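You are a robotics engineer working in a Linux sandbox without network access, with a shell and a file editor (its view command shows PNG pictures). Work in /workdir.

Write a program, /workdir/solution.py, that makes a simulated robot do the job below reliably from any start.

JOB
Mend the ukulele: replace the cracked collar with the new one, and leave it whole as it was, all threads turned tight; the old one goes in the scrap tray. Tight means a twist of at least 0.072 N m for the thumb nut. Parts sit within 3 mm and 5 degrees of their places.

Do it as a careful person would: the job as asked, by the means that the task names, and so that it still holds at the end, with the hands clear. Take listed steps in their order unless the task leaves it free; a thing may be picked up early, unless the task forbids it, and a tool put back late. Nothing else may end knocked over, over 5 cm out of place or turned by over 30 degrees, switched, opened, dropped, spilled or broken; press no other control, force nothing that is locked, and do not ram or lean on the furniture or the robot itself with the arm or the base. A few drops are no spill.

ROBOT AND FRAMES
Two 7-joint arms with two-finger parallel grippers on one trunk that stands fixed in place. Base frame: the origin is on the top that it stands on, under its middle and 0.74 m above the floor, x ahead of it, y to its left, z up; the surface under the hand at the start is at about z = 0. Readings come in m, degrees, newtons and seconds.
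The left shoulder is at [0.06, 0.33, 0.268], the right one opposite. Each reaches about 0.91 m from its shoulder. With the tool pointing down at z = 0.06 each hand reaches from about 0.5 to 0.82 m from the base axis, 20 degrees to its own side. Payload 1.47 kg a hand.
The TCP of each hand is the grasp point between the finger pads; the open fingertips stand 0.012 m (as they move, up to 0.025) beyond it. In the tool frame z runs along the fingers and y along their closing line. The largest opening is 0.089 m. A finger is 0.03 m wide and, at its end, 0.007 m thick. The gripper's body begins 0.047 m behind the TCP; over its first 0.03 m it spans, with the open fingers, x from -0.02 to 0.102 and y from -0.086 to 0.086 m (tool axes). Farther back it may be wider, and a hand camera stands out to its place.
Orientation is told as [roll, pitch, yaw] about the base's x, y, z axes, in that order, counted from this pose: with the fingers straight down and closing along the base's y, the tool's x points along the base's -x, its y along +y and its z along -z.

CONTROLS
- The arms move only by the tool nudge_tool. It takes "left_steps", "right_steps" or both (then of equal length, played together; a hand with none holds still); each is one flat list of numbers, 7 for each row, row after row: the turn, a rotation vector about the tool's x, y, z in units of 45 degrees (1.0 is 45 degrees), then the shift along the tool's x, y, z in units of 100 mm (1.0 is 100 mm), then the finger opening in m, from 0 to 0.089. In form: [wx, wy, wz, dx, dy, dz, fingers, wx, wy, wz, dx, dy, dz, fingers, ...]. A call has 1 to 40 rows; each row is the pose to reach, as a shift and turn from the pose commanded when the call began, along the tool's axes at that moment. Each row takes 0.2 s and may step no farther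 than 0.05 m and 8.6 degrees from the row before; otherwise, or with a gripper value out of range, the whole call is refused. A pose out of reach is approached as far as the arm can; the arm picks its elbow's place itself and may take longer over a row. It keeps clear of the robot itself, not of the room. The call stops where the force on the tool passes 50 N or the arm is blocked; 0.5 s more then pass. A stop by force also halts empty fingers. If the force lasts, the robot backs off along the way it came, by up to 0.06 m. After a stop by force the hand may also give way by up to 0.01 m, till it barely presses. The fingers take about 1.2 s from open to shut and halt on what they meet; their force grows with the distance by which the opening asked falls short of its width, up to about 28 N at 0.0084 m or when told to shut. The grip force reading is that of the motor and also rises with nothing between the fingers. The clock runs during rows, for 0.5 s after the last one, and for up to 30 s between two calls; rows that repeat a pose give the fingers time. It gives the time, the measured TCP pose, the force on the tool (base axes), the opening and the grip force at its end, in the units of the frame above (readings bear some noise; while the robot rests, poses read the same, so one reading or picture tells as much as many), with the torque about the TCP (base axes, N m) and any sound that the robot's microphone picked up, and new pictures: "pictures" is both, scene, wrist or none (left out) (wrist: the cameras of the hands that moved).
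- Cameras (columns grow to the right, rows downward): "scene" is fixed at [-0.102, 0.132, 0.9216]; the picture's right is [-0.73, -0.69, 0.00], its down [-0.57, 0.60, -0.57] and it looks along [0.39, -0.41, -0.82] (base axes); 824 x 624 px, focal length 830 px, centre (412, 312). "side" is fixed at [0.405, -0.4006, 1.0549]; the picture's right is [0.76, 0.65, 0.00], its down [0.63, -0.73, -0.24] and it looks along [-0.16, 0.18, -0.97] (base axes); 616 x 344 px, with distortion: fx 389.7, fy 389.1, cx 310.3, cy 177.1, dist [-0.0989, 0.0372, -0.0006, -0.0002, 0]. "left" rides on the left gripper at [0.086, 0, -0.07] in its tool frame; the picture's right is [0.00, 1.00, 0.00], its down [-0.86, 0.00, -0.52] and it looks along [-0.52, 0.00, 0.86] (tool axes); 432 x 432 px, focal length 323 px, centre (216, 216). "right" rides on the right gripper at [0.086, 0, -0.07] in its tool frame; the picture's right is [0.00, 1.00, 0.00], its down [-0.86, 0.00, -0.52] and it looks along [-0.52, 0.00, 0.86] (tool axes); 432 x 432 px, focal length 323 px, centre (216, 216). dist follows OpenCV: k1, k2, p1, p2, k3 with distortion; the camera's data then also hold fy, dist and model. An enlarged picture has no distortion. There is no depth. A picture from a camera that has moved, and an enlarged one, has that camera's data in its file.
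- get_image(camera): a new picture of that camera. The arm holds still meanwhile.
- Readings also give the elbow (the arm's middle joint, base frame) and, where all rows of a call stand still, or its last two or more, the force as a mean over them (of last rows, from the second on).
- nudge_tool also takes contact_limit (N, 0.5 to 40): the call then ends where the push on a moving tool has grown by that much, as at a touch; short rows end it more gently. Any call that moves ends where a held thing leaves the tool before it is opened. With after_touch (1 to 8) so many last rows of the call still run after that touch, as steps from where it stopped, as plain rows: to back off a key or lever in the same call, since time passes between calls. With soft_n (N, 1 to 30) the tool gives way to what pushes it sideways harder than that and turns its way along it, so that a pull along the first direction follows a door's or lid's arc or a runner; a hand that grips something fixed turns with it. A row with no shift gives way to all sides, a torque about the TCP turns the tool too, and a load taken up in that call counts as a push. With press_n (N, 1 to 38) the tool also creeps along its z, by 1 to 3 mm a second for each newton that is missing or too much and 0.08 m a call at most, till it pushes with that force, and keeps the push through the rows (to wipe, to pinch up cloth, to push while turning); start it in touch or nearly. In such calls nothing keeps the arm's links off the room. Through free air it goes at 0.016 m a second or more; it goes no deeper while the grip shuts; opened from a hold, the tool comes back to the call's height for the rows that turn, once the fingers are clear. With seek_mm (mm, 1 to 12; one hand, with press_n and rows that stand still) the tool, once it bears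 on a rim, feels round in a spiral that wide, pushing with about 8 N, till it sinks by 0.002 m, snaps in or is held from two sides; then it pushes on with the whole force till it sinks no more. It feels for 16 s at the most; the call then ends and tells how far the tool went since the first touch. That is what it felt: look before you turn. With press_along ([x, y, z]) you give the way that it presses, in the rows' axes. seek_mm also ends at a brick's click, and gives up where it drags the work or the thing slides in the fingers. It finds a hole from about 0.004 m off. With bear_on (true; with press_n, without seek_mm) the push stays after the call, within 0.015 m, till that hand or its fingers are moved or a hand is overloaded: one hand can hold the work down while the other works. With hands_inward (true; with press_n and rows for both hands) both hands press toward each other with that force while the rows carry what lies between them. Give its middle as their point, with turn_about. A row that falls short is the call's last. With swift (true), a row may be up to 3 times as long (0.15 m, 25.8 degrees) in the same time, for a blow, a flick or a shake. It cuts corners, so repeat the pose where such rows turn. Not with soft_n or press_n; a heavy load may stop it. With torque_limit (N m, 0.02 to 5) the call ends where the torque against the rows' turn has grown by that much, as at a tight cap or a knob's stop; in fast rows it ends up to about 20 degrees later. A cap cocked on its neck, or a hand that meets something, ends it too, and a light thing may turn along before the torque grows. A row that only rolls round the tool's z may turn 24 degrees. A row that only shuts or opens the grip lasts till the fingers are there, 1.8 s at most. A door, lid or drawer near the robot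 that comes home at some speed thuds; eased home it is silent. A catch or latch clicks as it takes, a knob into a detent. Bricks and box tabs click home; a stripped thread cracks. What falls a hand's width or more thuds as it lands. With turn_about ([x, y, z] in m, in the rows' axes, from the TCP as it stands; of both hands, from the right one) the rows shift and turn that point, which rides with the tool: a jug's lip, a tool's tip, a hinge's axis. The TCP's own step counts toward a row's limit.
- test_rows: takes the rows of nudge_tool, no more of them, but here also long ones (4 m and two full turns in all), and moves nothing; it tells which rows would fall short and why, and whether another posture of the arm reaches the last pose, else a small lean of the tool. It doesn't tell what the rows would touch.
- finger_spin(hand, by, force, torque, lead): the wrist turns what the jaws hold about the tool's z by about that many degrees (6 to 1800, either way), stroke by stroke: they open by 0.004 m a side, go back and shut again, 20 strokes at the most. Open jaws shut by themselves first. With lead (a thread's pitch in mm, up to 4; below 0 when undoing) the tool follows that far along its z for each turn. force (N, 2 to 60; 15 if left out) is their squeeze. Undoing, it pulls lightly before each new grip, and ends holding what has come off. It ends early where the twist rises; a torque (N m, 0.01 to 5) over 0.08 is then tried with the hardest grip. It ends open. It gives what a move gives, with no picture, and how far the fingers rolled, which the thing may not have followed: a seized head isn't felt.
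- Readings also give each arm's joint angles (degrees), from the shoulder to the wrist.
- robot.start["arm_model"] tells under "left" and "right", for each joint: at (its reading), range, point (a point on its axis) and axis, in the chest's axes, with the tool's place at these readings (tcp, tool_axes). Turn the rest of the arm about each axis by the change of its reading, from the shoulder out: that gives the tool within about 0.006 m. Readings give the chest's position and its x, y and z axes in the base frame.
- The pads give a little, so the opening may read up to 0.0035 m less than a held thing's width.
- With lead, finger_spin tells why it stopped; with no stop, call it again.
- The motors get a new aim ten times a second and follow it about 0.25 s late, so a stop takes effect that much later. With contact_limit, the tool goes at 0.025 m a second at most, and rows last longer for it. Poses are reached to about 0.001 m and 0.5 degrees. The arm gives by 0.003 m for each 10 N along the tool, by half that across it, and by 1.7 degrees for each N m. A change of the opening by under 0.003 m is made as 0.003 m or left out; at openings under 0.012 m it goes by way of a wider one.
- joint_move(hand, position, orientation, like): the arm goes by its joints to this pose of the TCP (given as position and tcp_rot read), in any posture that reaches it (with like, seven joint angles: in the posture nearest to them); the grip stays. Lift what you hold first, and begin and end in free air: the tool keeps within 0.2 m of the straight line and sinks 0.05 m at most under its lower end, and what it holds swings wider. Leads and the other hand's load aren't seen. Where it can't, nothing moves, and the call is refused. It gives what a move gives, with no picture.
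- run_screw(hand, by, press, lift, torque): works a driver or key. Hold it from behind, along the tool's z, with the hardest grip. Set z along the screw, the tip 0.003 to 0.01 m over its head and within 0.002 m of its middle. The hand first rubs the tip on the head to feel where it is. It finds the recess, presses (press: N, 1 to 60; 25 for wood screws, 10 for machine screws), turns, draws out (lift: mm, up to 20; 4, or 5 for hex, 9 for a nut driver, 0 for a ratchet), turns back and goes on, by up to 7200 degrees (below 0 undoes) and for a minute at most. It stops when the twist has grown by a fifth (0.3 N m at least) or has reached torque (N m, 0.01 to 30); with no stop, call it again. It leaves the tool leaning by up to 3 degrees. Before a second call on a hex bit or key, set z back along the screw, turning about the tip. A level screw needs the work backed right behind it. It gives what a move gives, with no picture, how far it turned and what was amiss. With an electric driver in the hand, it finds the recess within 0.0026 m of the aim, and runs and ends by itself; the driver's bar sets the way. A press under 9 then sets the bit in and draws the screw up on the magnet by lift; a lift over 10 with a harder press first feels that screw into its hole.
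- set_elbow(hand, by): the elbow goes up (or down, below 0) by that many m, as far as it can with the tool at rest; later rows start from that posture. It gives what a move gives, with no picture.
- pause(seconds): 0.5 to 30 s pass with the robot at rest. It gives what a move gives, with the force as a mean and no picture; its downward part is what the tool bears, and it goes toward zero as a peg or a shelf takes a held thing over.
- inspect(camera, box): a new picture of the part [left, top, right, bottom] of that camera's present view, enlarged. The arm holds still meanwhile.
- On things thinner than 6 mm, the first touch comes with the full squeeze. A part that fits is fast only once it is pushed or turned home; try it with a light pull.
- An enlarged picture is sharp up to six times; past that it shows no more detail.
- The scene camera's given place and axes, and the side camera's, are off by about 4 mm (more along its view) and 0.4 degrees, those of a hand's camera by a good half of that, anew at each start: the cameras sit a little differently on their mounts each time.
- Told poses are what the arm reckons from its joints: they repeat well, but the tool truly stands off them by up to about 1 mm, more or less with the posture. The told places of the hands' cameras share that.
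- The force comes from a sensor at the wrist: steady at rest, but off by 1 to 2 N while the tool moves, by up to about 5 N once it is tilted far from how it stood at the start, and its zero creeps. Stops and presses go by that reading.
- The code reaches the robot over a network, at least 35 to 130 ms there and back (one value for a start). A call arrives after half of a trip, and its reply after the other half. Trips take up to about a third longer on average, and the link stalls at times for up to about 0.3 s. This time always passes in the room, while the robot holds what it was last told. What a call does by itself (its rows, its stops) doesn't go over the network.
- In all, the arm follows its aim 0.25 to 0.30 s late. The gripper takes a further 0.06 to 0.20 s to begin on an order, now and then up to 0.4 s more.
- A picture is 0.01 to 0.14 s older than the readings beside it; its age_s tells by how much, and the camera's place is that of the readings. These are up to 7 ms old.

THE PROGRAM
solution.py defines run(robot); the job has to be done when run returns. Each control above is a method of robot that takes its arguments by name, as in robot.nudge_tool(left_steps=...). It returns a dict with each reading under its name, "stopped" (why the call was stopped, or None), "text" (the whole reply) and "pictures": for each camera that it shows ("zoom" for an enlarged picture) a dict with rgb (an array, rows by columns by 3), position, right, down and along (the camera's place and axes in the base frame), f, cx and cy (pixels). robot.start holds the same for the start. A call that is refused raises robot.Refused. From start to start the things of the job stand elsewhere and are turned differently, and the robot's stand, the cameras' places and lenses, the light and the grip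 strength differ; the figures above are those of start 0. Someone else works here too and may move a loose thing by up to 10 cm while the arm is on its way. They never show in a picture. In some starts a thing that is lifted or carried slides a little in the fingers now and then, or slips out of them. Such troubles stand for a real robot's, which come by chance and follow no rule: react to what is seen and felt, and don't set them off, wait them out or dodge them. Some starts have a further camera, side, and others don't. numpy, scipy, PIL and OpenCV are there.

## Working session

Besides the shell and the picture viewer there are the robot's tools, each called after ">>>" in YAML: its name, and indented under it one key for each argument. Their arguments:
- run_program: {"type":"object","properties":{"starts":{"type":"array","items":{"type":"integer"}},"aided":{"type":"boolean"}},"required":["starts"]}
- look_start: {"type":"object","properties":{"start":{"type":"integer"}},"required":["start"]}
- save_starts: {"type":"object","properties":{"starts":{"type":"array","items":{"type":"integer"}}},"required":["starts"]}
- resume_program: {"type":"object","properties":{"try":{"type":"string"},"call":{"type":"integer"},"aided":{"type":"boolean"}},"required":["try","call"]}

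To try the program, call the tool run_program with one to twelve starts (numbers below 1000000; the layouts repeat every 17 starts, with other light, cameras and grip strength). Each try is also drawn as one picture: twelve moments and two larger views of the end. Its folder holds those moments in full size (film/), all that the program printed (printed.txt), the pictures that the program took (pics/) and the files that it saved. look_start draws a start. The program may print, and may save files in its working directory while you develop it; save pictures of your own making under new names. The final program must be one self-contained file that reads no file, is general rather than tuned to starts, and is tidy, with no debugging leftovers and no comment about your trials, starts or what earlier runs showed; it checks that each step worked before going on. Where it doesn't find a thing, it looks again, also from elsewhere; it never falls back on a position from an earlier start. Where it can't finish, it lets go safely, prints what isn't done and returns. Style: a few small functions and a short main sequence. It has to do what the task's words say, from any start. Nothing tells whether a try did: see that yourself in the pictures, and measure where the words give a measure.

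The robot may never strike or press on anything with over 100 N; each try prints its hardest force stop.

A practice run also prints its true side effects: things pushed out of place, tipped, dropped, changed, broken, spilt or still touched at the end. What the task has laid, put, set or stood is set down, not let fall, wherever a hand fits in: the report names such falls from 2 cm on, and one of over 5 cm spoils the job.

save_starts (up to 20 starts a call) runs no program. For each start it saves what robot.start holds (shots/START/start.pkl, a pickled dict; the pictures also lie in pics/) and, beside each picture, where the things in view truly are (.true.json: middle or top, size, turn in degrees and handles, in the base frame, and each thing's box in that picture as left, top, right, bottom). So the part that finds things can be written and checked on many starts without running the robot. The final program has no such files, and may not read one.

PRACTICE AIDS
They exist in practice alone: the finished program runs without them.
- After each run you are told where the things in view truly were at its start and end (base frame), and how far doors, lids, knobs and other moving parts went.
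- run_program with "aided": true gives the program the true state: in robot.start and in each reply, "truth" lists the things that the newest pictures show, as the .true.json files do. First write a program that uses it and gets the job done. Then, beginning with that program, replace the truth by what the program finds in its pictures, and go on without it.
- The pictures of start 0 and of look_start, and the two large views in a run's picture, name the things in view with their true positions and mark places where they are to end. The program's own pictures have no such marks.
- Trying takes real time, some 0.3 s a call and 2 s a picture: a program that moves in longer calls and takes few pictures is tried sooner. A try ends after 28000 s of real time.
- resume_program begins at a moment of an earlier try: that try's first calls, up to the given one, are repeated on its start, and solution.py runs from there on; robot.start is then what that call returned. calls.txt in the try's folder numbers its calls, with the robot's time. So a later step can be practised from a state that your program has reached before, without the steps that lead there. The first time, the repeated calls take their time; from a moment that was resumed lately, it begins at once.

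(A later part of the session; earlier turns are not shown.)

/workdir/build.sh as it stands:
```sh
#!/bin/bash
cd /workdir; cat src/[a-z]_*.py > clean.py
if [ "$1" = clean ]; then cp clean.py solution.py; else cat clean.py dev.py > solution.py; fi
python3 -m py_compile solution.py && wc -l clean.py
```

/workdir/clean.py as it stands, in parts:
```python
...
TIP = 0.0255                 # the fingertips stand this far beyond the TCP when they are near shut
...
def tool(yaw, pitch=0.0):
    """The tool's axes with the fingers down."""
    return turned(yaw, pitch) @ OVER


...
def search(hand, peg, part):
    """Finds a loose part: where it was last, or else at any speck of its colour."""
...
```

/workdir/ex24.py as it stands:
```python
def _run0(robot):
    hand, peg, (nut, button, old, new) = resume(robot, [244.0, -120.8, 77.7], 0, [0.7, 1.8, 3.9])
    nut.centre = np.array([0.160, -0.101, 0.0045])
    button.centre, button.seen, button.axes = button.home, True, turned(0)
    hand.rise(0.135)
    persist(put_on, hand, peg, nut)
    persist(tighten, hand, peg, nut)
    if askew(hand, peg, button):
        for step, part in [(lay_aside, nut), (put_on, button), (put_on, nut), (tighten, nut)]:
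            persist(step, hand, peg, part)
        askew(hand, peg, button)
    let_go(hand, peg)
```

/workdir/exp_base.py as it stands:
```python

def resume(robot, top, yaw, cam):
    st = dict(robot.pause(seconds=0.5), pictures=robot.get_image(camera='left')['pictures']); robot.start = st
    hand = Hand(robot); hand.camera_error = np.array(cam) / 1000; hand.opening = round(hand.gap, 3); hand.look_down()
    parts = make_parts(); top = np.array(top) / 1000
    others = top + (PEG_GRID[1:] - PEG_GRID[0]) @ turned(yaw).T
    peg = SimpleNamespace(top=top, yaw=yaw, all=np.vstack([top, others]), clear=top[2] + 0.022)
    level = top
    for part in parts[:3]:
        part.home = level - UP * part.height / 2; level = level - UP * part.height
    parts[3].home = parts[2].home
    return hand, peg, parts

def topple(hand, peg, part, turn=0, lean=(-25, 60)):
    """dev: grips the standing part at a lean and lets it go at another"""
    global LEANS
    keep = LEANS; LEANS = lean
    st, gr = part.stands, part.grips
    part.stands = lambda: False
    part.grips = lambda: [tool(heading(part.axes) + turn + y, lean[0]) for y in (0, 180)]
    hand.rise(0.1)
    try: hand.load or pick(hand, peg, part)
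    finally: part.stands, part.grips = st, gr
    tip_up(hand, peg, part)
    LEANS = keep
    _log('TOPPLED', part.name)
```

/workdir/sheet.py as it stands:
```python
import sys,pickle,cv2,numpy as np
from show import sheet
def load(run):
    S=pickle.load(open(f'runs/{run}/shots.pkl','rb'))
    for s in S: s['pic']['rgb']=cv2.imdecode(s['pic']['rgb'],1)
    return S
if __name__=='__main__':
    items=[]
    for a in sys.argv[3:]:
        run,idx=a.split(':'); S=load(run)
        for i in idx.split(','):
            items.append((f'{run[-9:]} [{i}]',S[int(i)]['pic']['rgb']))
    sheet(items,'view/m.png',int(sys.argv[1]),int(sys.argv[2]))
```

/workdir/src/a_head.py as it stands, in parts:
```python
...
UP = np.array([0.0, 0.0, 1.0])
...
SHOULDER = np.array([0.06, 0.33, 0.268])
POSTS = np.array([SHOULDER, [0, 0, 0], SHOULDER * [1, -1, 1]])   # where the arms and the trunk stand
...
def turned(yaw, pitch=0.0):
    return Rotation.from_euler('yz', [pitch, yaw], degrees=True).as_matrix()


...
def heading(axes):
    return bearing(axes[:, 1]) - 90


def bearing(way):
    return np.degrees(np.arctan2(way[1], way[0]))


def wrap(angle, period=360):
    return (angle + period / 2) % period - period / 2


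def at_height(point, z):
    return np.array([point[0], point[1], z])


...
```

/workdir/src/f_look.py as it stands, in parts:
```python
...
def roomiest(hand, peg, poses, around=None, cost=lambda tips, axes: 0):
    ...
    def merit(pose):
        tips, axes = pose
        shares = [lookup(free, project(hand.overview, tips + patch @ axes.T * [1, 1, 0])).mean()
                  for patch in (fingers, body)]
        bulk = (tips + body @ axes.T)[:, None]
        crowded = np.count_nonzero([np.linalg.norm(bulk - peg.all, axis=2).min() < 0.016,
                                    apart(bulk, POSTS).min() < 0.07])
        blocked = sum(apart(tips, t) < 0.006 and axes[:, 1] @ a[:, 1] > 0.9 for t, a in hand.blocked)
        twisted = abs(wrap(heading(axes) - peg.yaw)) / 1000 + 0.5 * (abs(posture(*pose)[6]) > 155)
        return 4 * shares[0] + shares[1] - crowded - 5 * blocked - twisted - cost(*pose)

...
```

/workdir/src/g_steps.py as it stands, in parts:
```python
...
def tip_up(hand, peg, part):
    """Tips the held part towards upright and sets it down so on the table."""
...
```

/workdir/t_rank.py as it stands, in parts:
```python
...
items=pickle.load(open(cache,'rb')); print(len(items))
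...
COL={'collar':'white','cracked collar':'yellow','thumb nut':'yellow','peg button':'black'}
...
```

View /workdir/runs/042_start9/film.png

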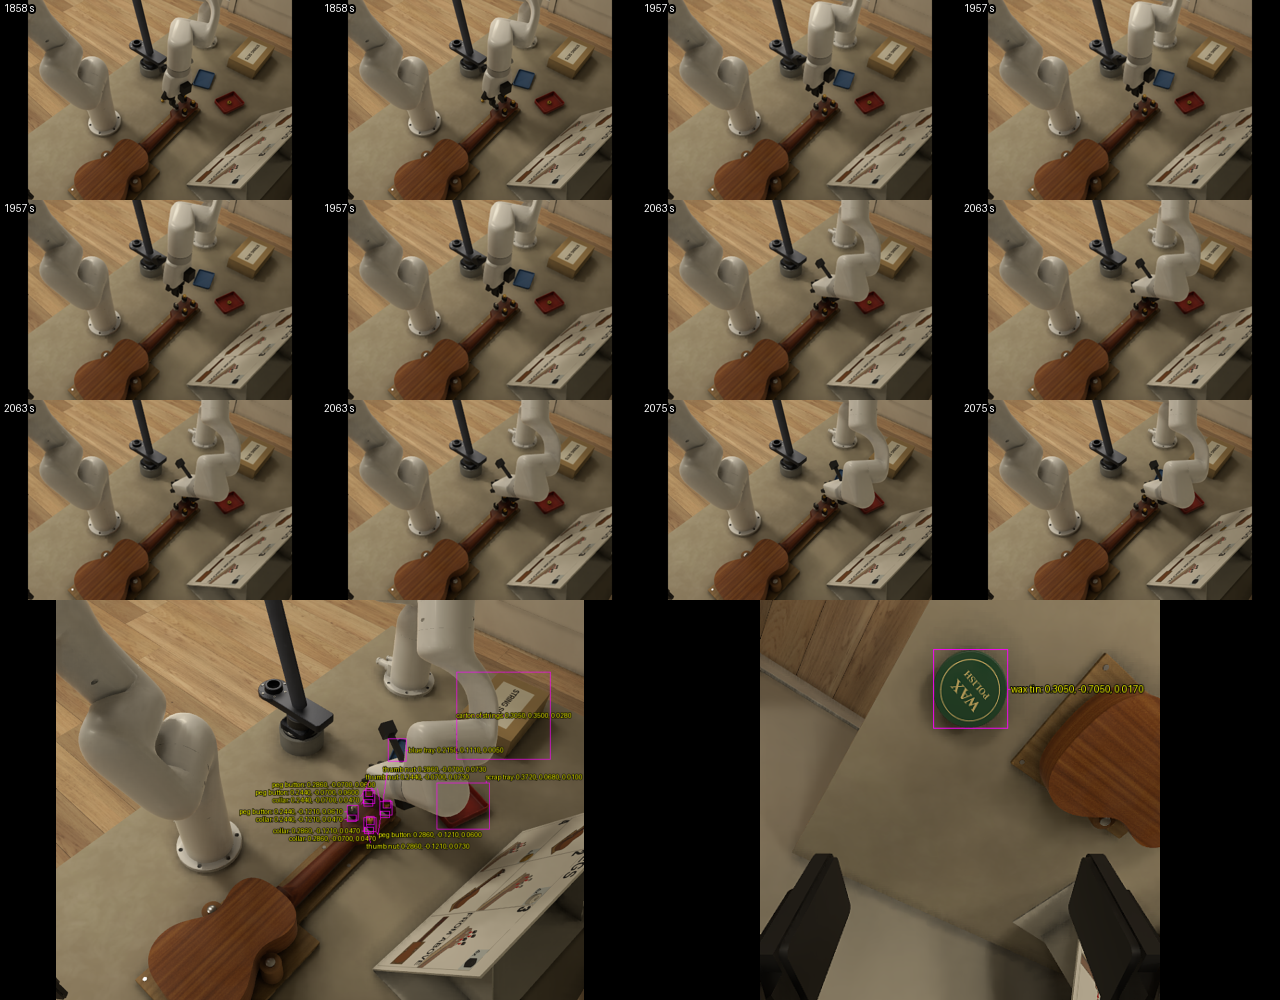

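```bash
cd /workdir; cat t_lean.py; python3 - <<'EOF'
import re,ast,numpy as np
from clean import *
pegs=np.array([[244,-121,78],[286,-121,78],[244,-70,78],[286,-70,78]])/1000
for l in open('runs/042_start9/log.txt'):
    m=re.search(r"contact_limit': 5\}  (\[.*?\]) (\[.*?\]).*stopped",l)
    if m:
        p=np.array(ast.literal_eval(m[1]))/1000; ax=Rotation.from_euler('xyz',ast.literal_eval(m[2]),degrees=True).as_matrix()@tool(0)
        tips=p+TIP*ax[:,2]
        print(np.round(tips*1000), m[2], np.round((pegs[[2,3]]-tips)@ax*1000).tolist())
EOF
```

```text
from t_rank import *
import json,time
class Stop(Exception): pass
leaf={}
for lay in range(17):
    for f in glob.glob(f'shots/{lay}/pics/*.true.json'):
        for t in json.load(open(f))['things']:
            if t['name']=='leaflet': leaf[lay]=t
def leaflet_pts(t):
    u=np.linspace(-.21,.21,22); h=np.linspace(0,1,20)
    P=np.array([[a,-0.0965+0.193*b,0.265*b] for a in u for b in h]); return P@turned(t['yaw']).T+at_height(t['centre'],0)
done=set(); 
for run,i,pic,truth in items:
    lay=int(run.split('start')[1])%17
    nuts=np.array([t['centre'] for t in truth if t['name']=='thumb nut' and t['centre'][2]>0.05])
    if len(nuts)!=3 or lay not in leaf: continue
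    key=(lay,tuple(pic['position'].round(1)),sum(t['name'] in COL and t['centre'][2]<0.03 for t in truth))
    if key in done or sum(k[0]==lay for k in done)>3: continue
    done.add(key)
    got=[]
    def travel(*a): raise Stop
    def reaches(*p): got.append(p); return True
    hand=SimpleNamespace(overview=pic,blocked=[],reaches=reaches,travel=travel); peg=SimpleNamespace(all=nuts,yaw=45 if lay in(2,12) else 0)
    t0=time.time()
    try: tip_up(hand,peg,None)
    except Stop: pass
    except Trouble as e: print(lay,e); continue
    tips,axes=got[0]; line=tips-np.linspace(0.07,0.33,27)[:,None]*axes[:,2]
    d=lambda P: np.linalg.norm(line[:,None]-P,axis=2).min().round(3)
    print(lay,i,tips[:2].round(2),round(heading(axes)),'leaf',d(leaflet_pts(leaf[lay])),'pegs',d(nuts),'posts',apart(line[:,None],POSTS).min().round(3),'w',apart(line[20],nuts.mean(0)).round(2),end=' | ' if len(done)%2 else '\n')
print(time.time()-t0)
[171. -40.  54.] [-0.2, 51.6, -13.7] [[-30.0, -12.0, -76.0], [-56.0, -2.0, -108.0]]
[200.   0.  48.] [-0.5, 51.9, -27.5] [[-20.0, -43.0, -74.0], [-43.0, -23.0, -104.0]]
[210.  10.  41.] [0.1, 52.1, -24.9] [[-10.0, -59.0, -74.0], [-33.0, -41.0, -104.0]]
[150. -50.  39.] [0.0, 52.0, 3.4] [[-26.0, -25.0, -97.0], [-52.0, -28.0, -130.0]]
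[280.  19.  41.] [-0.1, 51.8, -134.9] [[-25.0, 37.0, -93.0], [-7.0, 67.0, -70.0]]
[170. -50.  48.] [-0.4, 51.9, 5.9] [[-20.0, -28.0, -75.0], [-46.0, -33.0, -108.0]]
[170. -30.  55.] [0.2, 52.0, -12.8] [[-32.0, -22.0, -78.0], [-57.0, -13.0, -110.0]]
[160. -30.  49.] [-0.1, 51.7, -14.6] [[-34.0, -18.0, -90.0], [-59.0, -7.0, -122.0]]
[200.  10.  41.] [0.0, 52.0, -26.3] [[-17.0, -52.0, -81.0], [-40.0, -33.0, -111.0]]
```

```bash
cd /workdir; head -30 t_rank.py; python3 - <<'EOF'
import json,glob,numpy as np
for lay in range(17):
    T={}
    for f in glob.glob(f'shots/{lay}/pics/*.true.json'):
        for t in json.load(open(f))['things']: T.setdefault(t['name'],[]).append(t)
    nuts=np.unique(np.round([t['centre'] for t in T.get('thumb nut',[])],3),axis=0)
    print(lay,'pegs',nuts.mean(0)[:2].round(2) if len(nuts) else None,len(nuts),'; '.join(f"{k[:7]} {np.round(v[0]['centre'][:2],2).tolist()}" + (f" y{v[0]['yaw']}" if k=='leaflet' else '') for k,v in T.items() if k in('leaflet','scrap tray','blue tray')))
print(T.keys(), T.get('leaflet'))
EOF
```

```text
import glob,os,pickle
from clean import *
import clean
from sheet import load
cache='rank_cache.pkl'
if not os.path.exists(cache):
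    items=[]
    for f in sorted(glob.glob('runs/*/shots.pkl')):
        run=f.split('/')[1]
        try: S=load(run)
        except Exception as e: continue
        last=None
        for i,s in enumerate(S):
            if s.get('point') is None and s.get('truth') and 'table' in s['pic']:
                key=sorted((t['name'],tuple(np.round(t.get('centre',t.get('top')),2))) for t in s['truth'] if t['name'] in('collar','cracked collar','thumb nut','peg button'))+[tuple(s['tips'].round(2))]
                if key!=last: items.append((run,i,s['pic'],s['truth']))
                last=key
    pickle.dump(items,open(cache,'wb'))
items=pickle.load(open(cache,'rb')); print(len(items))
def blobs2(pic,colour,z,floor):
    size = scale(pic, UP * z + pic['position'] * [1, 1, 0])
    disc = cv2.getStructuringElement(cv2.MORPH_ELLIPSE, (int(0.028 * size) | 1,) * 2)
    small = cv2.morphologyEx(cv2.GaussianBlur(tint(pic, colour).clip(floor), (0, 0), 1), cv2.MORPH_TOPHAT, disc)
    return cv2.GaussianBlur(small, (0, 0), 0.005 * size) - cv2.GaussianBlur(small, (0, 0), 0.012 * size)
COL={'collar':'white','cracked collar':'yellow','thumb nut':'yellow','peg button':'black'}
if __name__=='__main__':
  for floor in -9,-0.3,-0.1,0:
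    R={}
    for run,i,pic,truth in items:
        for t in truth:
0 pegs [ 0.32 -0.15] 4 leaflet [0.59, -0.09] y-75.0; blue tr [0.32, 0.04]
1 pegs [ 0.26 -0.1 ] 4 leaflet [0.55, -0.11] y-107.0; scrap t [0.34, 0.06]
2 pegs [ 0.26 -0.16] 4 leaflet [0.54, -0.04] y-35.0; scrap t [0.18, -0.03]
3 pegs [ 0.32 -0.15] 4 scrap t [0.44, -0.04]; leaflet [0.66, -0.17] y-89.0
4 pegs [ 0.22 -0.1 ] 4 leaflet [0.53, -0.21] y-84.0; scrap t [0.31, -0.08]
5 pegs [ 0.32 -0.15] 4 scrap t [0.42, -0.06]; leaflet [0.61, -0.22] y-96.0
6 pegs [ 0.22 -0.15] 4 leaflet [0.53, -0.25] y-95.0; scrap t [0.34, -0.12]
7 pegs [ 0.32 -0.15] 4 scrap t [0.44, -0.12]; leaflet [0.62, -0.22] y-91.0
8 pegs [ 0.26 -0.15] 4 leaflet [0.55, -0.21] y-96.0; scrap t [0.38, -0.19]
9 pegs [ 0.26 -0.1 ] 4 leaflet [0.56, -0.12] y-93.0; scrap t [0.37, 0.07]
10 pegs [ 0.32 -0.15] 4 blue tr [0.37, 0.02]; scrap t [0.4, -0.15]
11 pegs [ 0.32 -0.15] 4 leaflet [0.61, -0.13] y-97.0; scrap t [0.42, -0.08]
12 pegs [ 0.26 -0.16] 4 leaflet [0.47, 0.06] y-45.0; scrap t [0.19, -0.02]
13 pegs [ 0.32 -0.15] 4 scrap t [0.35, 0.08]; leaflet [0.57, -0.17] y-89.0
14 pegs [ 0.32 -0.15] 4 scrap t [0.45, -0.04]; blue tr [0.22, -0.08]
15 pegs [ 0.26 -0.15] 4 scrap t [0.41, 0.04]; leaflet [0.59, -0.29] y-88.0
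16 pegs [ 0.32 -0.15] 4 leaflet [0.6, -0.24] y-94.0; scrap t [0.39, 0.06]
dict_keys(['collar', 'peg button', 'thumb nut', 'cracked collar', 'koa scrap', 'leaflet', 'scrap tray']) [{'name': 'leaflet', 'centre': [0.596, -0.243, 0.133], 'size': [0.42, 0.193, 0.265], 'yaw': -94.0, 'tilt': 0, 'foot_top_z': [0.0, 0.265], 'box': [58, 129, 226, 330]}, {'name': 'leaflet', 'centre': [0.596, -0.243, 0.133], 'size': [0.42, 0.193, 0.265], 'yaw': -94.0, 'tilt': 0, 'foot_top_z': [0.0, 0.265], 'box': [153, 73, 474, 386]}, {'name': 'leaflet', 'centre': [0.596, -0.243, 0.133], 'size': [0.42, 0.193, 0.265], 'yaw': -94.0, 'tilt': 0, 'foot_top_z': [0.0, 0.265], 'box': [76, 169, 432, 432]}, {'name': 'leaflet', 'centre': [0.596, -0.243, 0.133], 'size': [0.42, 0.193, 0.265], 'yaw': -94.0, 'tilt': 0, 'foot_top_z': [0.0, 0.265], 'box': [0, 136, 201, 432]}]
```

```bash
cd /workdir; sed -i 's/shares\[1\] - crowded - 5 \* blocked - twisted/shares[1] - 5 * (crowded + blocked) - twisted/' src/f_look.py; ./build.sh; cat > t_lean.py <<'EOF'
from t_rank import *
import json,time,sys
class Stop(Exception): pass
leaf={}
for lay in range(17):
    for f in glob.glob(f'shots/{lay}/pics/*.true.json')+glob.glob(f'shots/{lay+17}/pics/*.true.json'):
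        for t in json.load(open(f))['things']:
            if t['name']=='leaflet': leaf[lay]=t
def leaflet_pts(t):
    u=np.linspace(-.21,.21,43); h=np.linspace(0,1,34)
    P=np.array([[a,-0.0965+0.193*b,0.265*b] for a in u for b in h]); return P@turned(t['yaw']).T+at_height(t['centre'],0)
def clear(P,tips,axes):
    q=(P-tips)@axes
    def box(lo,hi): return np.linalg.norm(np.maximum(0,np.maximum(np.array(lo)-q,q-hi)),axis=1)
    cyl=np.hypot(np.hypot(q[:,0],q[:,1]),np.maximum(0,np.maximum(-0.33-q[:,2],q[:,2]+0.15)))-0.05
    return int(1000*min(box([-.025,-.086,-.16],[.102,.086,-.072]).min(),box([-.015,-.035,-.072],[.015,.035,0]).min(),cyl.min()))
done=set(); n=0
for run,i,pic,truth in items:
    lay=int(run.split('start')[1])%17
    nuts=np.array([t['centre'] for t in truth if t['name']=='thumb nut' and t['centre'][2]>0.05])
    if len(nuts)!=3 or lay not in leaf: continue
    key=(lay,tuple((pic['position']*2).round(1)),sum(t['name'] in COL and t['centre'][2]<0.03 for t in truth))
    if key in done or sum(k[0]==lay for k in done)>4: continue
    done.add(key)
    d=np.linalg.norm(nuts[:,None]-nuts,axis=2).sum(1); k=d.argmin(); nuts=np.vstack([nuts.sum(0)-2*nuts[k],nuts])
    got=[]
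    def travel(*a): raise Stop
    def reaches(*p): got.append(p); return True
    hand=SimpleNamespace(overview=pic,blocked=[],reaches=reaches,travel=travel); peg=SimpleNamespace(all=nuts,yaw=45 if lay in(2,12) else 0)
    t0=time.time()
    try: tip_up(hand,peg,None)
    except Stop: pass
    except Trouble as e: print(lay,e); continue
    tips,axes=got[0]; n+=1
    posts=np.vstack([POSTS*[1,1,0]+UP*z for z in np.arange(0,.4,.01)])
    print(f"{lay:2d} v{pic['position'][1]:.2f}",tips[:2].round(2),round(heading(axes)),'t',round(wrap(heading(axes)-bearing(tips-SHOULDER))),'leaf',clear(leaflet_pts(leaf[lay]),tips,axes),'pegs',clear(nuts+UP*.004,tips,axes),'posts',clear(posts,tips,axes),end=' | ' if n%2 else '\n')
print(time.time()-t0)
EOF
python3 t_lean.py
```

```text
776 clean.py
246
 0 v-0.05 [0.14 0.  ] -36 t 40 leaf 185 pegs 19 posts 106 |  0 v-0.05 [0.14 0.  ] -36 t 40 leaf 185 pegs 19 posts 106
 0 v-0.05 [ 0.16 -0.01] -34 t 40 leaf 169 pegs 7 posts 132 |  1 v-0.05 [ 0.17 -0.24] 1 t 80 leaf 61 pegs 31 posts 105
 1 v-0.05 [ 0.17 -0.23] 1 t 80 leaf 64 pegs 20 posts 106 |  1 v-0.05 [ 0.16 -0.23] 0 t 80 leaf 70 pegs 22 posts 95
 2 v-0.05 [0.3  0.09] -85 t -40 leaf 0 pegs 55 posts 220 |  2 v-0.05 [0.29 0.09] -126 t -80 leaf 23 pegs 61 posts 130
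 2 v-0.05 [0.28 0.08] -129 t -80 leaf 37 pegs 48 posts 118 |  3 v-0.05 [0.31 0.11] -81 t -40 leaf 157 pegs 41 posts 237
 3 v-0.05 [0.31 0.11] -81 t -40 leaf 157 pegs 41 posts 237 |  3 v-0.05 [0.3  0.09] -85 t -40 leaf 171 pegs 30 posts 220
 4 v-0.05 [0.32 0.1 ] -81 t -40 leaf 33 pegs 29 posts 245 |  4 v-0.05 [0.31 0.11] -81 t -40 leaf 44 pegs 32 posts 237
 4 v-0.05 [0.31 0.11] -81 t -40 leaf 44 pegs 32 posts 237 |  5 v-0.05 [0.37 0.08] -139 t -100 leaf 148 pegs 47 posts 146
 5 v-0.05 [0.31 0.1 ] -123 t -80 leaf 189 pegs 57 posts 157 |  5 v-0.05 [0.31 0.1 ] -123 t -80 leaf 189 pegs 57 posts 157
 6 v-0.05 [0.41 0.08] -116 t -80 leaf 21 pegs 77 posts 245 |  6 v-0.05 [0.38 0.08] -98 t -60 leaf 32 pegs 82 posts 272
 6 v-0.05 [0.38 0.08] -98 t -60 leaf 32 pegs 82 posts 272 |  7 v-0.05 [0.37 0.09] -138 t -100 leaf 146 pegs 54 posts 146
 7 v-0.05 [0.37 0.09] -138 t -100 leaf 146 pegs 54 posts 146 |  7 v-0.05 [0.31 0.11] -81 t -40 leaf 131 pegs 41 posts 237
 8 v-0.05 [0.32 0.11] -80 t -40 leaf 79 pegs 61 posts 248 |  8 v-0.05 [0.32 0.1 ] -81 t -40 leaf 76 pegs 53 posts 245
10 v-0.05 [0.31 0.08] -125 t -80 leaf 135 pegs 37 posts 158 | 10 v-0.05 [0.25 0.06] -95 t -40 leaf 146 pegs 32 posts 158
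10 v-0.05 [0.31 0.09] -124 t -80 leaf 133 pegs 47 posts 157 | 11 v-0.05 [0.15 0.  ] -15 t 60 leaf 171 pegs 31 posts 135
11 v-0.05 [0.31 0.08] -125 t -80 leaf 185 pegs 37 posts 158 | 11 v-0.05 [0.15 0.  ] -15 t 60 leaf 171 pegs 31 posts 135
12 v-0.05 [0.28 0.03] -54 t 0 leaf 9 pegs 31 posts 207 | 12 v-0.05 [0.28 0.04] -93 t -40 leaf 29 pegs 7 posts 184
12 v-0.05 [0.28 0.05] -92 t -40 leaf 23 pegs 14 posts 192 | 13 v-0.05 [0.25 0.04] -117 t -60 leaf 178 pegs 25 posts 105
13 v-0.05 [ 0.14 -0.04] -18 t 60 leaf 144 pegs 11 posts 136 | 13 v-0.05 [0.27 0.07] -91 t -40 leaf 120 pegs 21 posts 182
15 v-0.05 [0.34 0.08] -82 t -40 leaf 89 pegs 50 posts 261 | 15 v-0.05 [0.32 0.1 ] -81 t -40 leaf 111 pegs 53 posts 245
15 v-0.05 [0.35 0.09] -80 t -40 leaf 84 pegs 57 posts 274 | 16 v-0.05 [0.31 0.09] -124 t -80 leaf 175 pegs 47 posts 157
 8 v-0.15 [0.29 0.09] -86 t -40 leaf 103 pegs 29 posts 209 |  8 v-0.05 [0.34 0.09] -81 t -40 leaf 58 pegs 58 posts 264
 8 v-0.15 [0.31 0.1 ] -103 t -60 leaf 104 pegs 37 posts 196 |  9 v-0.05 [ 0.17 -0.23] 1 t 80 leaf 96 pegs 20 posts 106
 9 v-0.05 [ 0.17 -0.23] 1 t 80 leaf 96 pegs 20 posts 106 |  9 v-0.05 [ 0.16 -0.23] 0 t 80 leaf 104 pegs 22 posts 95
 9 v-0.02 [ 0.17 -0.23] 1 t 80 leaf 96 pegs 20 posts 106 |  9 v0.06 [0.18 0.  ] 30 t 100 leaf 135 pegs 17 posts 149
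16 v-0.05 [0.31 0.09] -124 t -80 leaf 175 pegs 47 posts 157 | 16 v-0.05 [0.32 0.11] -80 t -40 leaf 120 pegs 42 posts 248
0.5320241451263428
```

```bash
cd /workdir; cat clean.py dev.py exp_base.py ex24.py > solution.py
```

```text
(no output)
```

>>> resume_program:
  try: "040_start9"
  call: 1012
  aided: true

```text
start 9: the program ran to its end; ended at 2750 s after 366 calls; force stops 0; side effects: none; picture: runs/043_start9/film.png
truly, at the start (base frame, m): collar middle [0.215, 0.111, 0.009], turned -70.0 degrees; peg button middle [0.244, -0.121, 0.06], turned -90.0 degrees; collar middle [0.286, -0.121, 0.047], turned -90.0 degrees; peg button middle [0.286, -0.121, 0.06], turned -90.0 degrees; collar middle [0.244, -0.07, 0.047], turned -90.0 degrees; peg button middle [0.244, -0.07, 0.06], turned -90.0 degrees; collar middle [0.286, -0.07, 0.047], turned -90.0 degrees; peg button middle [0.286, -0.07, 0.06], turned -90.0 degrees; thumb nut middle [0.244, -0.121, 0.073], turned -90.0 degrees; thumb nut middle [0.286, -0.121, 0.073], turned -90.0 degrees; thumb nut middle [0.244, -0.07, 0.073], turned -90.0 degrees; thumb nut middle [0.286, -0.07, 0.073], turned -90.0 degrees; cracked collar middle [0.244, -0.121, 0.047], turned -90.0 degrees; koa scrap top [0.372, 0.068, 0.004], turned -110.0 degrees; leaflet middle [0.557, -0.123, 0.133], turned -93.0 degrees; scrap tray middle [0.372, 0.068, 0.01], turned -110.0 degrees
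truly, at the end (base frame, m): collar middle [0.244, -0.121, 0.047], turned 176.0 degrees; peg button middle [0.244, -0.121, 0.06], turned -100.0 degrees; collar middle [0.286, -0.121, 0.047], turned -90.0 degrees; peg button middle [0.286, -0.121, 0.06], turned -90.0 degrees; collar middle [0.244, -0.07, 0.047], turned -90.0 degrees; peg button middle [0.244, -0.07, 0.06], turned -90.0 degrees; collar middle [0.286, -0.07, 0.047], turned -90.0 degrees; peg button middle [0.286, -0.07, 0.06], turned -90.0 degrees; thumb nut middle [0.244, -0.121, 0.073], turned -139.0 degrees; thumb nut middle [0.286, -0.121, 0.073], turned -90.0 degrees; thumb nut middle [0.244, -0.07, 0.073], turned -90.0 degrees; thumb nut middle [0.286, -0.07, 0.073], turned -90.0 degrees; cracked collar middle [0.373, 0.068, 0.009], turned 60.0 degrees; koa scrap top [0.372, 0.068, 0.004], turned -110.0 degrees; scrap tray middle [0.372, 0.068, 0.01], turned -110.0 degrees; blue tray middle [0.215, 0.111, 0.005], turned -70.0 degrees
put_on: the thumb nut is no longer there
put_on: I cannot find the thumb nut
put_on: the thumb nut does not catch its thread, so it is upside down
put_on: the fingers missed the thumb nut
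put_on: the fingers missed the thumb nut
put_on: the fingers missed the thumb nut
put_on: the fingers missed the thumb nut
put_on: the fingers missed the thumb nut
put_on: the fingers missed the thumb nut
```

```bash
cd /workdir; grep -v "err \[\| J \[\|roomiest" runs/043_start9/log.txt | grep -v "sight.*False" | cut -c1-170 | head -120
```

```text
1867.8 #4 put_on thumb nut
1867.8 #4 pick thumb nut
1867.8 #4 search thumb nut
1870.6   #6 JM left 2.8s [20, 13, 29, 88, 17, 102, -130] [303.2, -50.1, 331.2] [0.1, -0.1, -0.7] [-0.1, 31.0, 0.0] None
1872.5   #9 [2] sight thumb nut  True [0.83, 0.69, 0.78] [166.9, -95.5, 33.1] yaw 5.6 tilt 0.0 
1876.4   #11 [3] sight thumb nut  True [0.8, 0.67, 0.88] [166.5, -93.1, 32.0] yaw 20.4 tilt 0.0 
1881.0    pose [166.5, -93.1, 32.0] [0.0, 0.0, 0.0] -25
1883.2   #14 JM left 2.2s [62, -2, 14, 130, 1, 51, -130] [166.6, -92.4, 160.1] [0.1, 0.7, -0.4] [-0.1, 0.1, -24.8] None
1884.8 TROUBLE in pick the thumb nut is no longer there
1884.8 TROUBLE in put_on the thumb nut is no longer there
1888.4 #17 put_on thumb nut
1888.4 #17 pick thumb nut
1888.4 #17 search thumb nut
1890.3   #19 JM left 1.9s [20, 13, 28, 88, 18, 102, -130] [303.5, -50.1, 331.4] [0.4, -0.1, -0.5] [0.0, 31.0, 0.2] None
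1892.2   #22 [6] sight thumb nut  True [0.82, 0.65, 0.87] [165.6, -96.2, 27.9] yaw 7.7 tilt 0.0 
1895.5   #24 [7] sight thumb nut  True [0.77, 0.64, 0.87] [159.3, -98.4, 6.4] yaw -3.3 tilt 180.0 
1899.0   #26 [8] sight thumb nut  True [0.82, 0.51, 0.81] [244.7, -67.4, 93.4] yaw -1.6 tilt 0.0 
1899.0   #27 [9] sight thumb nut  True [0.83, 0.66, 0.84] [285.6, -119.5, 74.1] yaw 17.0 tilt 0.0 
1899.0   #28 [10] sight thumb nut  True [0.8, 0.57, 0.8] [285.3, -67.4, 92.9] yaw 27.0 tilt 0.0 
1899.0   #29 [11] sight thumb nut  True [0.76, 0.31, 0.78] [353.3, 46.8, 90.1] yaw 22.8 tilt 0.0 
1912.0   #31 [12] sight thumb nut  True [0.77, 0.72, 0.81] [353.6, 53.7, 89.7] yaw 3.6 tilt 0.0 
1944.9   #43 JM left 29.8s [23, 36, 49, 63, 2, 103, -111] [303.4, -150.2, 331.1] [0.3, -0.2, -0.8] [0.1, 30.9, 0.2] None
1945.9   #46 [23] sight thumb nut  True [0.79, 0.67, 0.87] [165.2, -101.2, 24.4] yaw 22.7 tilt 0.0 
1949.6   #48 [24] sight thumb nut  True [0.75, 0.57, 0.88] [159.3, -98.7, 4.5] yaw 25.3 tilt 180.0 
1952.8   #50 [25] sight thumb nut  True [0.83, 0.65, 0.84] [244.2, -68.7, 76.9] yaw 6.4 tilt 0.0 
1952.8   #51 [26] sight thumb nut  True [0.84, 0.67, 0.86] [286.1, -68.8, 76.8] yaw 6.1 tilt 0.0 
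1952.8   #52 [27] sight thumb nut  True [0.84, 0.37, 0.84] [285.9, -119.6, 75.9] yaw 4.0 tilt 0.0 
1987.7   #64 JM left 34.9s [15, 8, 18, 91, 15, 107, -146] [363.1, 58.6, 331.2] [-0.0, -1.4, -0.7] [0.1, 31.0, -0.1] None
1989.6   #67 [39] sight thumb nut  True [0.77, 0.76, 0.83] [171.6, -87.1, 35.4] yaw 28.2 tilt 0.0 
1994.6   #69 [40] sight thumb nut  True [0.78, 0.73, 0.79] [175.3, -79.3, 45.5] yaw 2.8 tilt 0.0 
1999.7   #71 [41] sight thumb nut  True [0.87] [242.9, -68.8, 71.6] yaw 14.8 tilt 0.0 
1999.7   #72 [42] sight thumb nut  True [0.83, 0.64, 0.84] [285.0, -119.4, 72.9] yaw 25.6 tilt 0.0 
1999.7   #73 [43] sight thumb nut  True [0.82, 0.43, 0.81] [285.2, -68.9, 71.6] yaw 17.3 tilt 0.0 
1999.7   #75 [45] sight thumb nut  True [0.79, 0.65, 0.8] [364.3, 67.1, 87.5] yaw 1.1 tilt 0.0 
2012.3   #77 [46] sight thumb nut  True [0.75, 0.5, 0.77] [363.3, 75.1, 92.3] yaw 15.8 tilt 0.0 
2041.6   #88 JM left 25.9s [64, -6, -12, 108, 23, 98, -129] [212.4, -19.6, 331.7] [-0.7, 0.4, -0.2] [0.0, 31.0, 0.0] None
2042.7   #91 [56] sight thumb nut  True [0.78, 0.68, 0.83] [160.8, -93.8, 31.4] yaw 26.5 tilt 0.0 
2046.4   #93 [57] sight thumb nut  True [0.76, 0.65, 0.88] [159.0, -98.7, 6.3] yaw 9.1 tilt 180.0 
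2049.8   #95 [58] sight thumb nut  True [0.79, 0.63, 0.81] [243.6, -68.7, 75.4] yaw 23.8 tilt 0.0 
2049.8   #96 [59] sight thumb nut  True [0.75, 0.69, 0.8] [285.9, -120.4, 72.2] yaw 8.9 tilt 0.0 
2049.8   #97 [60] sight thumb nut  True [0.75, 0.66, 0.79] [285.1, -68.8, 76.2] yaw -5.5 tilt 0.0 
2049.8   #99 [62] sight thumb nut  True [0.75, 0.69, 0.73] [333.8, 50.8, 95.7] yaw -1.5 tilt 0.0 
2064.9   #101 [63] sight thumb nut  True [0.77, 0.74, 0.82] [333.1, 58.7, 97.4] yaw 14.2 tilt 0.0 
2068.8 TROUBLE in search I cannot find the thumb nut
2068.8 TROUBLE in pick I cannot find the thumb nut
2068.8 TROUBLE in put_on I cannot find the thumb nut
2094.3 #111 put_on thumb nut
2094.3 #111 pick thumb nut
2094.3 #111 search thumb nut
2096.3   #113 JM left 2.0s [20, 13, 29, 87, 17, 102, -130] [303.2, -50.6, 332.3] [0.1, -0.6, 0.4] [0.1, 31.1, 0.0] None
2097.3   #116 [73] sight thumb nut  True [0.79, 0.69, 0.88] [159.8, -98.8, 6.6] yaw 2.1 tilt 180.0 
2101.5   #118 [74] sight thumb nut  True [0.68, 0.66, 0.76] [159.7, -98.7, 4.5] yaw 13.9 tilt 180.0 
2105.0    pose [159.7, -98.7, 4.5] [0.0, 0.0, 0.0] -16
2107.2   #121 JM left 2.2s [64, -1, 13, 130, 0, 51, -119] [159.6, -98.6, 160.3] [-0.1, 0.1, -0.2] [0.1, 0.0, -15.9] None
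2108.2   #123 [75] sight thumb nut  True [0.72, 0.65, 0.88] [159.1, -100.1, 5.8] yaw 3.6 tilt 180.0 
2114.7 #124 nudge_tool {'contact_limit': 5}  [159.3, -100.1, 49.2] [0.1, -0.1, -16.3] gap 0.032 F [0.3, 0.9, 1.4] 
2114.7   #125 [76] sight thumb nut  True [0.79, 0.71, 0.88] [159.3, -100.8, 5.0] yaw 25.3 tilt 180.0 
2119.7 #126 nudge_tool {'contact_limit': 5}  [159.0, -100.4, 28.1] [0.2, -0.1, -19.5] gap 0.032 F [0.5, 1.0, 1.3] 
2124.3 #128 put thumb nut [244.0, -120.8, 77.7]
2126.7   #130 JM left 1.3s [67, 8, 1, 119, 0, 53, -112] [244.4, -120.9, 160.7] [0.4, -0.1, 0.2] [0.0, 0.0, -0.1] None
2127.9   #132 [77] sight thumb nut held True [0.71] [244.7, -120.2, 94.6] yaw 13.2 tilt 1.6 [-0.7, 0.0, -2.0]
2131.6 #134 nudge_tool {'contact_limit': 3}  [242.6, -120.7, 98.1] [-0.3, -1.6, -0.2] gap 0.0128 F [0.5, 0.9, 1.2] 
2131.6 TROUBLE in put the thumb nut does not catch its thread, so it is upside down
2131.6 TROUBLE in put_on the thumb nut does not catch its thread, so it is upside down
2132.9 #135 put_on thumb nut
2132.9 #135 tip_up thumb nut
2132.9    pose [160.0, -230.0, 12.0] [-230.0, -160.0, 0.0] 0
2135.2   #137 JM left 2.3s [77, 22, 3, 99, -2, 59, -99] [159.4, -230.2, 160.3] [-0.6, -0.2, -0.2] [0.2, -0.2, -0.1] None
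2144.0 #140 nudge_tool {'contact_limit': 5}  [180.2, -230.0, 39.8] [0.0, 52.1, 0.1] gap 0.0128 F [-0.2, 1.4, 2.2] 
2146.0 #141 nudge_tool {'contact_limit': 3}  [181.2, -230.7, 27.5] [-0.3, 51.8, 0.0] gap 0.0128 F [0.1, 1.7, 2.8] stopped in row 7 (left hand): the force on the tool chan
2151.1 #144 pick thumb nut
2151.1 #144 search thumb nut
2153.2   #146 JM left 2.1s [20, 12, 29, 88, 17, 101, -130] [302.9, -50.0, 331.4] [-0.2, 0.0, -0.5] [-0.1, 30.7, -0.1] None
2155.3   #149 [79] sight thumb nut  True [0.73, 0.8, 0.85] [156.5, -228.7, 4.5] yaw -1.7 tilt 180.0 
2160.1   #151 [80] sight thumb nut  True [0.74, 0.58, 0.83] [156.0, -228.8, 4.5] yaw 19.4 tilt 180.0 
2163.5    pose [165.3, -230.5, 1.1] [9.2, -1.7, -3.4] -191
2168.3   #154 JM left 4.8s [64, 31, 10, 86, 13, 73, 58] [173.9, -231.9, 158.6] [0.1, 0.2, -0.4] [-0.1, -20.1, 169.6] None
2169.9   #156 [81] sight thumb nut  True [0.8, 0.65, 0.83] [157.6, -231.7, 4.5] yaw 5.7 tilt 0.0 
2176.8 #157 nudge_tool {'contact_limit': 5}  [175.5, -234.7, 43.3] [-0.2, -20.0, 169.5] gap 0.0317 F [0.4, 1.2, 1.3] 
2176.8   #158 [82] sight thumb nut  True [0.79, 0.49, 0.82] [157.2, -231.2, 4.5] yaw 9.6 tilt 0.0 
2180.7 #159 nudge_tool {'contact_limit': 5}  [175.0, -233.4, 29.8] [-0.3, -20.0, 174.6] gap 0.0317 F [0.4, 1.0, 1.3] 
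2184.2 TROUBLE in pick the fingers missed the thumb nut
2184.2 TROUBLE in put_on the fingers missed the thumb nut
2185.9 #162 put_on thumb nut
2185.9 #162 pick thumb nut
2185.9 #162 search thumb nut
2190.9   #164 JM left 5.0s [23, 12, 25, 88, 18, 102, -131] [303.4, -49.8, 331.9] [0.3, 0.2, 0.0] [-0.3, 31.0, -0.2] None
2192.8   #167 [84] sight thumb nut  True [0.76, 0.78, 0.86] [155.7, -229.4, 4.5] yaw 8.0 tilt 180.0 
2197.5   #169 [85] sight thumb nut  True [0.76, 0.68, 0.84] [155.3, -229.6, 4.5] yaw 19.6 tilt 0.0 
2201.2    pose [164.5, -231.4, 1.1] [9.2, -1.7, -3.4] -190
2205.9   #172 JM left 4.7s [64, 31, 11, 86, 13, 73, 58] [172.9, -232.7, 158.4] [-0.2, 0.2, -0.6] [-0.1, -20.0, 169.6] None
2207.6   #174 [86] sight thumb nut  True [0.79, 0.43, 0.82] [156.7, -232.4, 4.5] yaw 4.1 tilt 0.0 
2215.1 #175 nudge_tool {'contact_limit': 5}  [175.0, -235.7, 42.9] [-0.1, -20.0, 169.5] gap 0.032 F [0.1, 1.3, 1.6] 
2215.1   #176 [87] sight thumb nut  True [0.78, 0.48, 0.81] [157.1, -232.0, 4.5] yaw 9.6 tilt 0.0 
2219.7 #177 nudge_tool {'contact_limit': 5}  [175.2, -234.0, 30.1] [-0.1, -20.1, 174.6] gap 0.032 F [0.2, 1.3, 1.1] 
2223.1 TROUBLE in pick the fingers missed the thumb nut
2223.1 TROUBLE in put_on the fingers missed the thumb nut
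2224.7 #180 put_on thumb nut
2224.7 #180 pick thumb nut
2224.7 #180 search thumb nut
2229.7   #182 JM left 5.0s [23, 12, 25, 87, 18, 102, -131] [303.6, -49.7, 331.9] [0.5, 0.3, 0.0] [0.0, 31.2, 0.1] None
2231.6   #185 [89] sight thumb nut  True [0.74, 0.75, 0.86] [154.1, -230.6, 4.5] yaw 19.9 tilt 180.0 
2236.3   #187 [90] sight thumb nut  True [0.76, 0.66, 0.83] [154.0, -230.7, 4.5] yaw 18.1 tilt 0.0 
2240.3    pose [163.2, -232.7, 1.1] [9.2, -1.9, -3.4] -192
2245.1   #190 JM left 4.8s [64, 32, 11, 85, 12, 73, 57] [171.7, -234.0, 158.9] [0.0, 0.5, -0.1] [0.0, -20.0, 168.0] None
2246.8   #192 [91] sight thumb nut  True [0.79, 0.65, 0.83] [155.4, -233.6, 4.5] yaw 4.9 tilt 0.0 
2255.9 #193 nudge_tool {'contact_limit': 5}  [173.3, -236.9, 43.2] [0.0, -20.0, 168.0] gap 0.0323 F [0.1, 1.6, 1.3] 
2255.9   #194 [92] sight thumb nut  True [0.8, 0.48, 0.82] [155.6, -233.0, 4.5] yaw 29.8 tilt 0.0 
2261.1 #195 nudge_tool {'contact_limit': 5}  [173.3, -237.3, 29.5] [-0.1, -20.0, 165.1] gap 0.0323 F [0.1, 1.3, 1.1] 
2264.5 TROUBLE in pick the fingers missed the thumb nut
2264.5 TROUBLE in put_on the fingers missed the thumb nut
2266.2 #198 put_on thumb nut
2266.2 #198 pick thumb nut
2266.2 #198 search thumb nut
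2271.0   #200 JM left 4.8s [22, 12, 26, 88, 18, 102, -131] [302.9, -49.4, 332.1] [-0.2, 0.6, 0.2] [-0.2, 30.9, -0.1] None
2272.9   #203 [94] sight thumb nut  True [0.76, 0.78, 0.84] [153.4, -230.5, 4.5] yaw 22.1 tilt 180.0 
2277.6   #205 [95] sight thumb nut  True [0.75, 0.64, 0.83] [153.3, -230.2, 4.5] yaw 18.7 tilt 180.0 
2281.5    pose [162.5, -232.1, 1.1] [9.2, -1.8, -3.4] -191
2286.2   #208 JM left 4.7s [64, 32, 11, 86, 12, 73, 58] [171.1, -233.9, 159.0] [0.0, -0.1, 0.0] [0.1, -19.9, 168.8] None
2287.9   #210 [96] sight thumb nut  True [0.79, 0.42, 0.83] [155.2, -233.4, 4.5] yaw 4.4 tilt 0.0 
```

```bash
cd /workdir; grep -v "err \[\| J \[\|roomiest" runs/043_start9/log.txt | grep -v "sight.*False" | cut -c1-170 | awk '$1>2345' | grep -v "JM\|search\|pick" | head -120
```

```text
2349.8   #239 [104] sight thumb nut  True [0.77, 0.72, 0.86] [150.9, -234.0, 4.5] yaw 7.1 tilt 180.0 
2354.2   #241 [105] sight thumb nut  True [0.76, 0.66, 0.83] [150.8, -233.8, 4.5] yaw -5.5 tilt 0.0 
2357.8    pose [160.1, -234.7, 1.1] [9.4, -0.9, -3.4] -185
2364.3   #246 [106] sight thumb nut  True [0.78, 0.46, 0.83] [152.4, -236.8, 4.5] yaw 10.9 tilt 0.0 
2371.8 #247 nudge_tool {'contact_limit': 5}  [170.5, -237.8, 42.5] [0.1, -20.0, 174.3] gap 0.032 F [0.2, 1.4, 1.0] 
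2371.8   #248 [107] sight thumb nut  True [0.76, 0.43, 0.83] [152.3, -236.5, 4.5] yaw 9.4 tilt 0.0 
2375.7 #249 nudge_tool {'contact_limit': 5}  [170.7, -238.1, 29.3] [0.1, -20.0, 174.3] gap 0.032 F [0.4, 1.4, 1.2] 
2379.1 TROUBLE in put_on the fingers missed the thumb nut
2380.8 #252 put_on thumb nut
2387.7   #257 [109] sight thumb nut  True [0.76, 0.74, 0.85] [150.5, -234.8, 4.5] yaw 6.0 tilt 180.0 
2392.7   #259 [110] sight thumb nut  True [0.78, 0.64, 0.84] [149.8, -234.9, 4.5] yaw 19.1 tilt 0.0 
2396.8    pose [149.8, -234.9, 4.5] [0.0, 0.0, 0.0] -176
2403.4   #264 [111] sight thumb nut  True [0.8, 0.63, 0.84] [152.2, -237.7, 4.5] yaw 2.2 tilt 0.0 
2410.8 #265 nudge_tool {'contact_limit': 5}  [160.8, -236.9, 46.8] [0.2, -20.1, -176.1] gap 0.0307 F [0.3, 1.7, 1.1] 
2410.8   #266 [112] sight thumb nut  True [0.71, 0.45, 0.8] [151.9, -237.4, 4.5] yaw 24.1 tilt 180.0 
2415.8 #267 nudge_tool {'contact_limit': 5}  [160.3, -235.4, 29.9] [0.2, -20.1, -171.1] gap 0.0307 F [0.3, 1.4, 1.0] 
2420.6 #269 tip_up thumb nut
2420.6    pose [400.0, -40.0, 12.0] [250.0, 100.0, 0.0] -87
2433.7 #275 nudge_tool {'contact_limit': 5}  [400.7, -60.1, 39.9] [-0.1, 52.0, -87.5] gap 0.0128 F [0.3, 0.4, 1.2] 
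2435.7 #276 nudge_tool {'contact_limit': 3}  [400.8, -60.3, 27.2] [-0.1, 52.0, -87.5] gap 0.0128 F [-0.1, 0.4, 2.0] stopped in row 7 (left hand): the force on the tool ch
2449.3   #284 [114] sight thumb nut  True [0.57, 0.89, 0.54] [399.0, -41.7, 6.6] yaw -96.2 tilt 90.0 
2452.6   #286 [115] sight thumb nut  True [0.53, 0.85, 0.58] [398.6, -42.0, 6.6] yaw -95.4 tilt 90.0 
2455.4    pose [398.6, -42.0, 6.6] [0.0, 0.0, 0.0] -95
2462.7   #291 [116] sight thumb nut  True [0.65, 0.87, 0.62] [399.5, -41.8, 6.6] yaw 85.3 tilt 90.0 
2469.3 #292 nudge_tool {'contact_limit': 5}  [400.4, -32.9, 48.2] [-0.1, -20.0, -95.5] gap 0.0312 F [0.3, 1.4, 1.0] 
2469.3   #293 [117] sight thumb nut  True [0.59, 0.81, 0.49] [399.1, -42.2, 6.6] yaw 85.3 tilt 90.0 
2474.5 #294 nudge_tool {'contact_limit': 5}  [399.6, -33.2, 30.3] [0.0, -20.0, -95.0] gap 0.0312 F [0.3, 1.4, 0.9] 
2479.0 #296 tip_up thumb nut
2479.0    pose [180.0, -240.0, 12.0] [30.0, -100.0, 0.0] 2
2494.6 #302 nudge_tool {'contact_limit': 5}  [200.1, -239.8, 39.9] [0.2, 52.1, 1.9] gap 0.0125 F [0.1, 1.8, 1.8] 
2496.6 #303 nudge_tool {'contact_limit': 3}  [200.5, -239.7, 27.3] [0.2, 52.1, 1.9] gap 0.0125 F [-0.2, 2.2, 2.6] stopped in row 6 (left hand): the force on the tool chan
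2505.4   #311 [119] sight thumb nut  True [0.92] [181.7, -238.0, 4.5] yaw 22.2 tilt 0.0 
2507.2   #313 [120] sight thumb nut  True [0.91] [181.7, -237.9, 4.5] yaw 4.5 tilt 0.0 
2508.7    pose [181.7, -237.9, 4.5] [0.0, 0.0, 0.0] -115
2516.8   #318 [121] sight thumb nut  True [0.92] [183.4, -239.9, 4.5] yaw 1.6 tilt 0.0 
2521.4 #319 nudge_tool {'contact_limit': 5}  [183.3, -239.5, 47.7] [0.1, 0.0, -115.4] gap 0.0317 F [0.4, 1.0, 0.7] 
2521.4   #320 [122] sight thumb nut  True [0.92] [183.0, -240.0, 4.5] yaw -0.4 tilt 0.0 
2523.7 #321 nudge_tool {'contact_limit': 5}  [183.0, -239.8, 28.1] [0.1, 0.2, -120.5] gap 0.0317 F [0.3, 1.3, 0.6] 
2528.3 #323 put thumb nut [244.0, -120.8, 77.7]
2536.6   #327 [123] sight thumb nut held True [0.78] [244.6, -120.6, 94.6] yaw 13.5 tilt 0.2 [-0.7, 0.1, -2.1]
2540.0 #329 nudge_tool {'contact_limit': 3}  [243.1, -120.8, 101.1] [-0.1, 0.0, 0.0] gap 0.0131 F [0.8, 1.2, 1.1] stopped in row 6 (left hand): the force on the tool chan
2543.0   #332 [124] sight thumb nut  True [0.83] [243.7, -121.0, 78.1] yaw 18.3 tilt 0.0 
2544.5 #333 tighten thumb nut
2547.8   #337 [125] sight thumb nut  True [0.81] [243.9, -121.1, 77.6] yaw 21.7 tilt 0.0 
2577.4 #339 finger_spin {'hand': 'left', 'by': 360, 'lead': 0.7, 'force': 20, 'torque': 0.115} 360.0 [243.2, -121.2, 100.7] [-0.1, 0.0, 0.1] gap 0.0211 F [0.7, 1.4, 0.5] 
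2577.4   #340 [126] sight thumb nut  True [0.8] [243.8, -121.0, 77.1] yaw -1.8 tilt 0.0 
2606.9 #342 finger_spin {'hand': 'left', 'by': 360, 'lead': 0.7, 'force': 20, 'torque': 0.115} 360.0 [244.0, -121.0, 99.9] [0.3, 0.2, 0.2] gap 0.0208 F [0.8, 1.4, 0.5] 
2606.9   #343 [127] sight thumb nut  True [0.79] [243.9, -121.0, 76.3] yaw -1.7 tilt 0.0 
2636.8 #345 finger_spin {'hand': 'left', 'by': 360, 'lead': 0.7, 'force': 20, 'torque': 0.115} 360.0 [244.4, -120.9, 98.8] [0.0, -0.1, -0.5] gap 0.02 F [0.6, 1.3, 0.7] 
2636.8   #346 [128] sight thumb nut  True [0.8] [243.7, -120.9, 75.6] yaw -0.8 tilt 0.0 
2666.4 #348 finger_spin {'hand': 'left', 'by': 360, 'lead': 0.7, 'force': 20, 'torque': 0.115} 360.0 [243.6, -121.0, 98.5] [0.4, 0.2, 0.1] gap 0.02 F [0.7, 1.2, 0.6] 
2666.4   #349 [129] sight thumb nut  True [0.77] [244.1, -121.1, 75.1] yaw -2.3 tilt 0.0 
2695.7 #351 finger_spin {'hand': 'left', 'by': 360, 'lead': 0.7, 'force': 20, 'torque': 0.115} 360.0 [243.4, -120.6, 97.6] [-0.2, -0.2, 0.1] gap 0.02 F [1.0, 1.1, 0.4] 
2695.7   #352 [130] sight thumb nut  True [0.78] [244.1, -121.1, 74.2] yaw -1.4 tilt 0.0 
2725.2 #354 finger_spin {'hand': 'left', 'by': 360, 'lead': 0.7, 'force': 20, 'torque': 0.115} 360.0 [244.0, -121.0, 97.4] [0.3, -0.3, 0.1] gap 0.02 F [0.9, 1.0, 0.4] 
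2725.2   #355 [131] sight thumb nut  True [0.8] [243.7, -121.0, 73.8] yaw -2.8 tilt 0.0 
2739.6 #357 finger_spin {'hand': 'left', 'by': 360, 'lead': 0.7, 'force': 20, 'torque': 0.115} 10.0 [244.0, -121.1, 99.4] [-0.1, 0.0, -26.4] gap 0.02 F [1.0, 1.6, 0.2] th
2744.2   #361 [132] sight thumb nut  True [0.81] [243.8, -121.0, 73.6] yaw 5.9 tilt 0.0 
2744.2 #361 askew peg button
2747.9    askew False
2747.9 #365 let_go
2749.6 END elbow 0.2889 wall 0.17660859999999995
```

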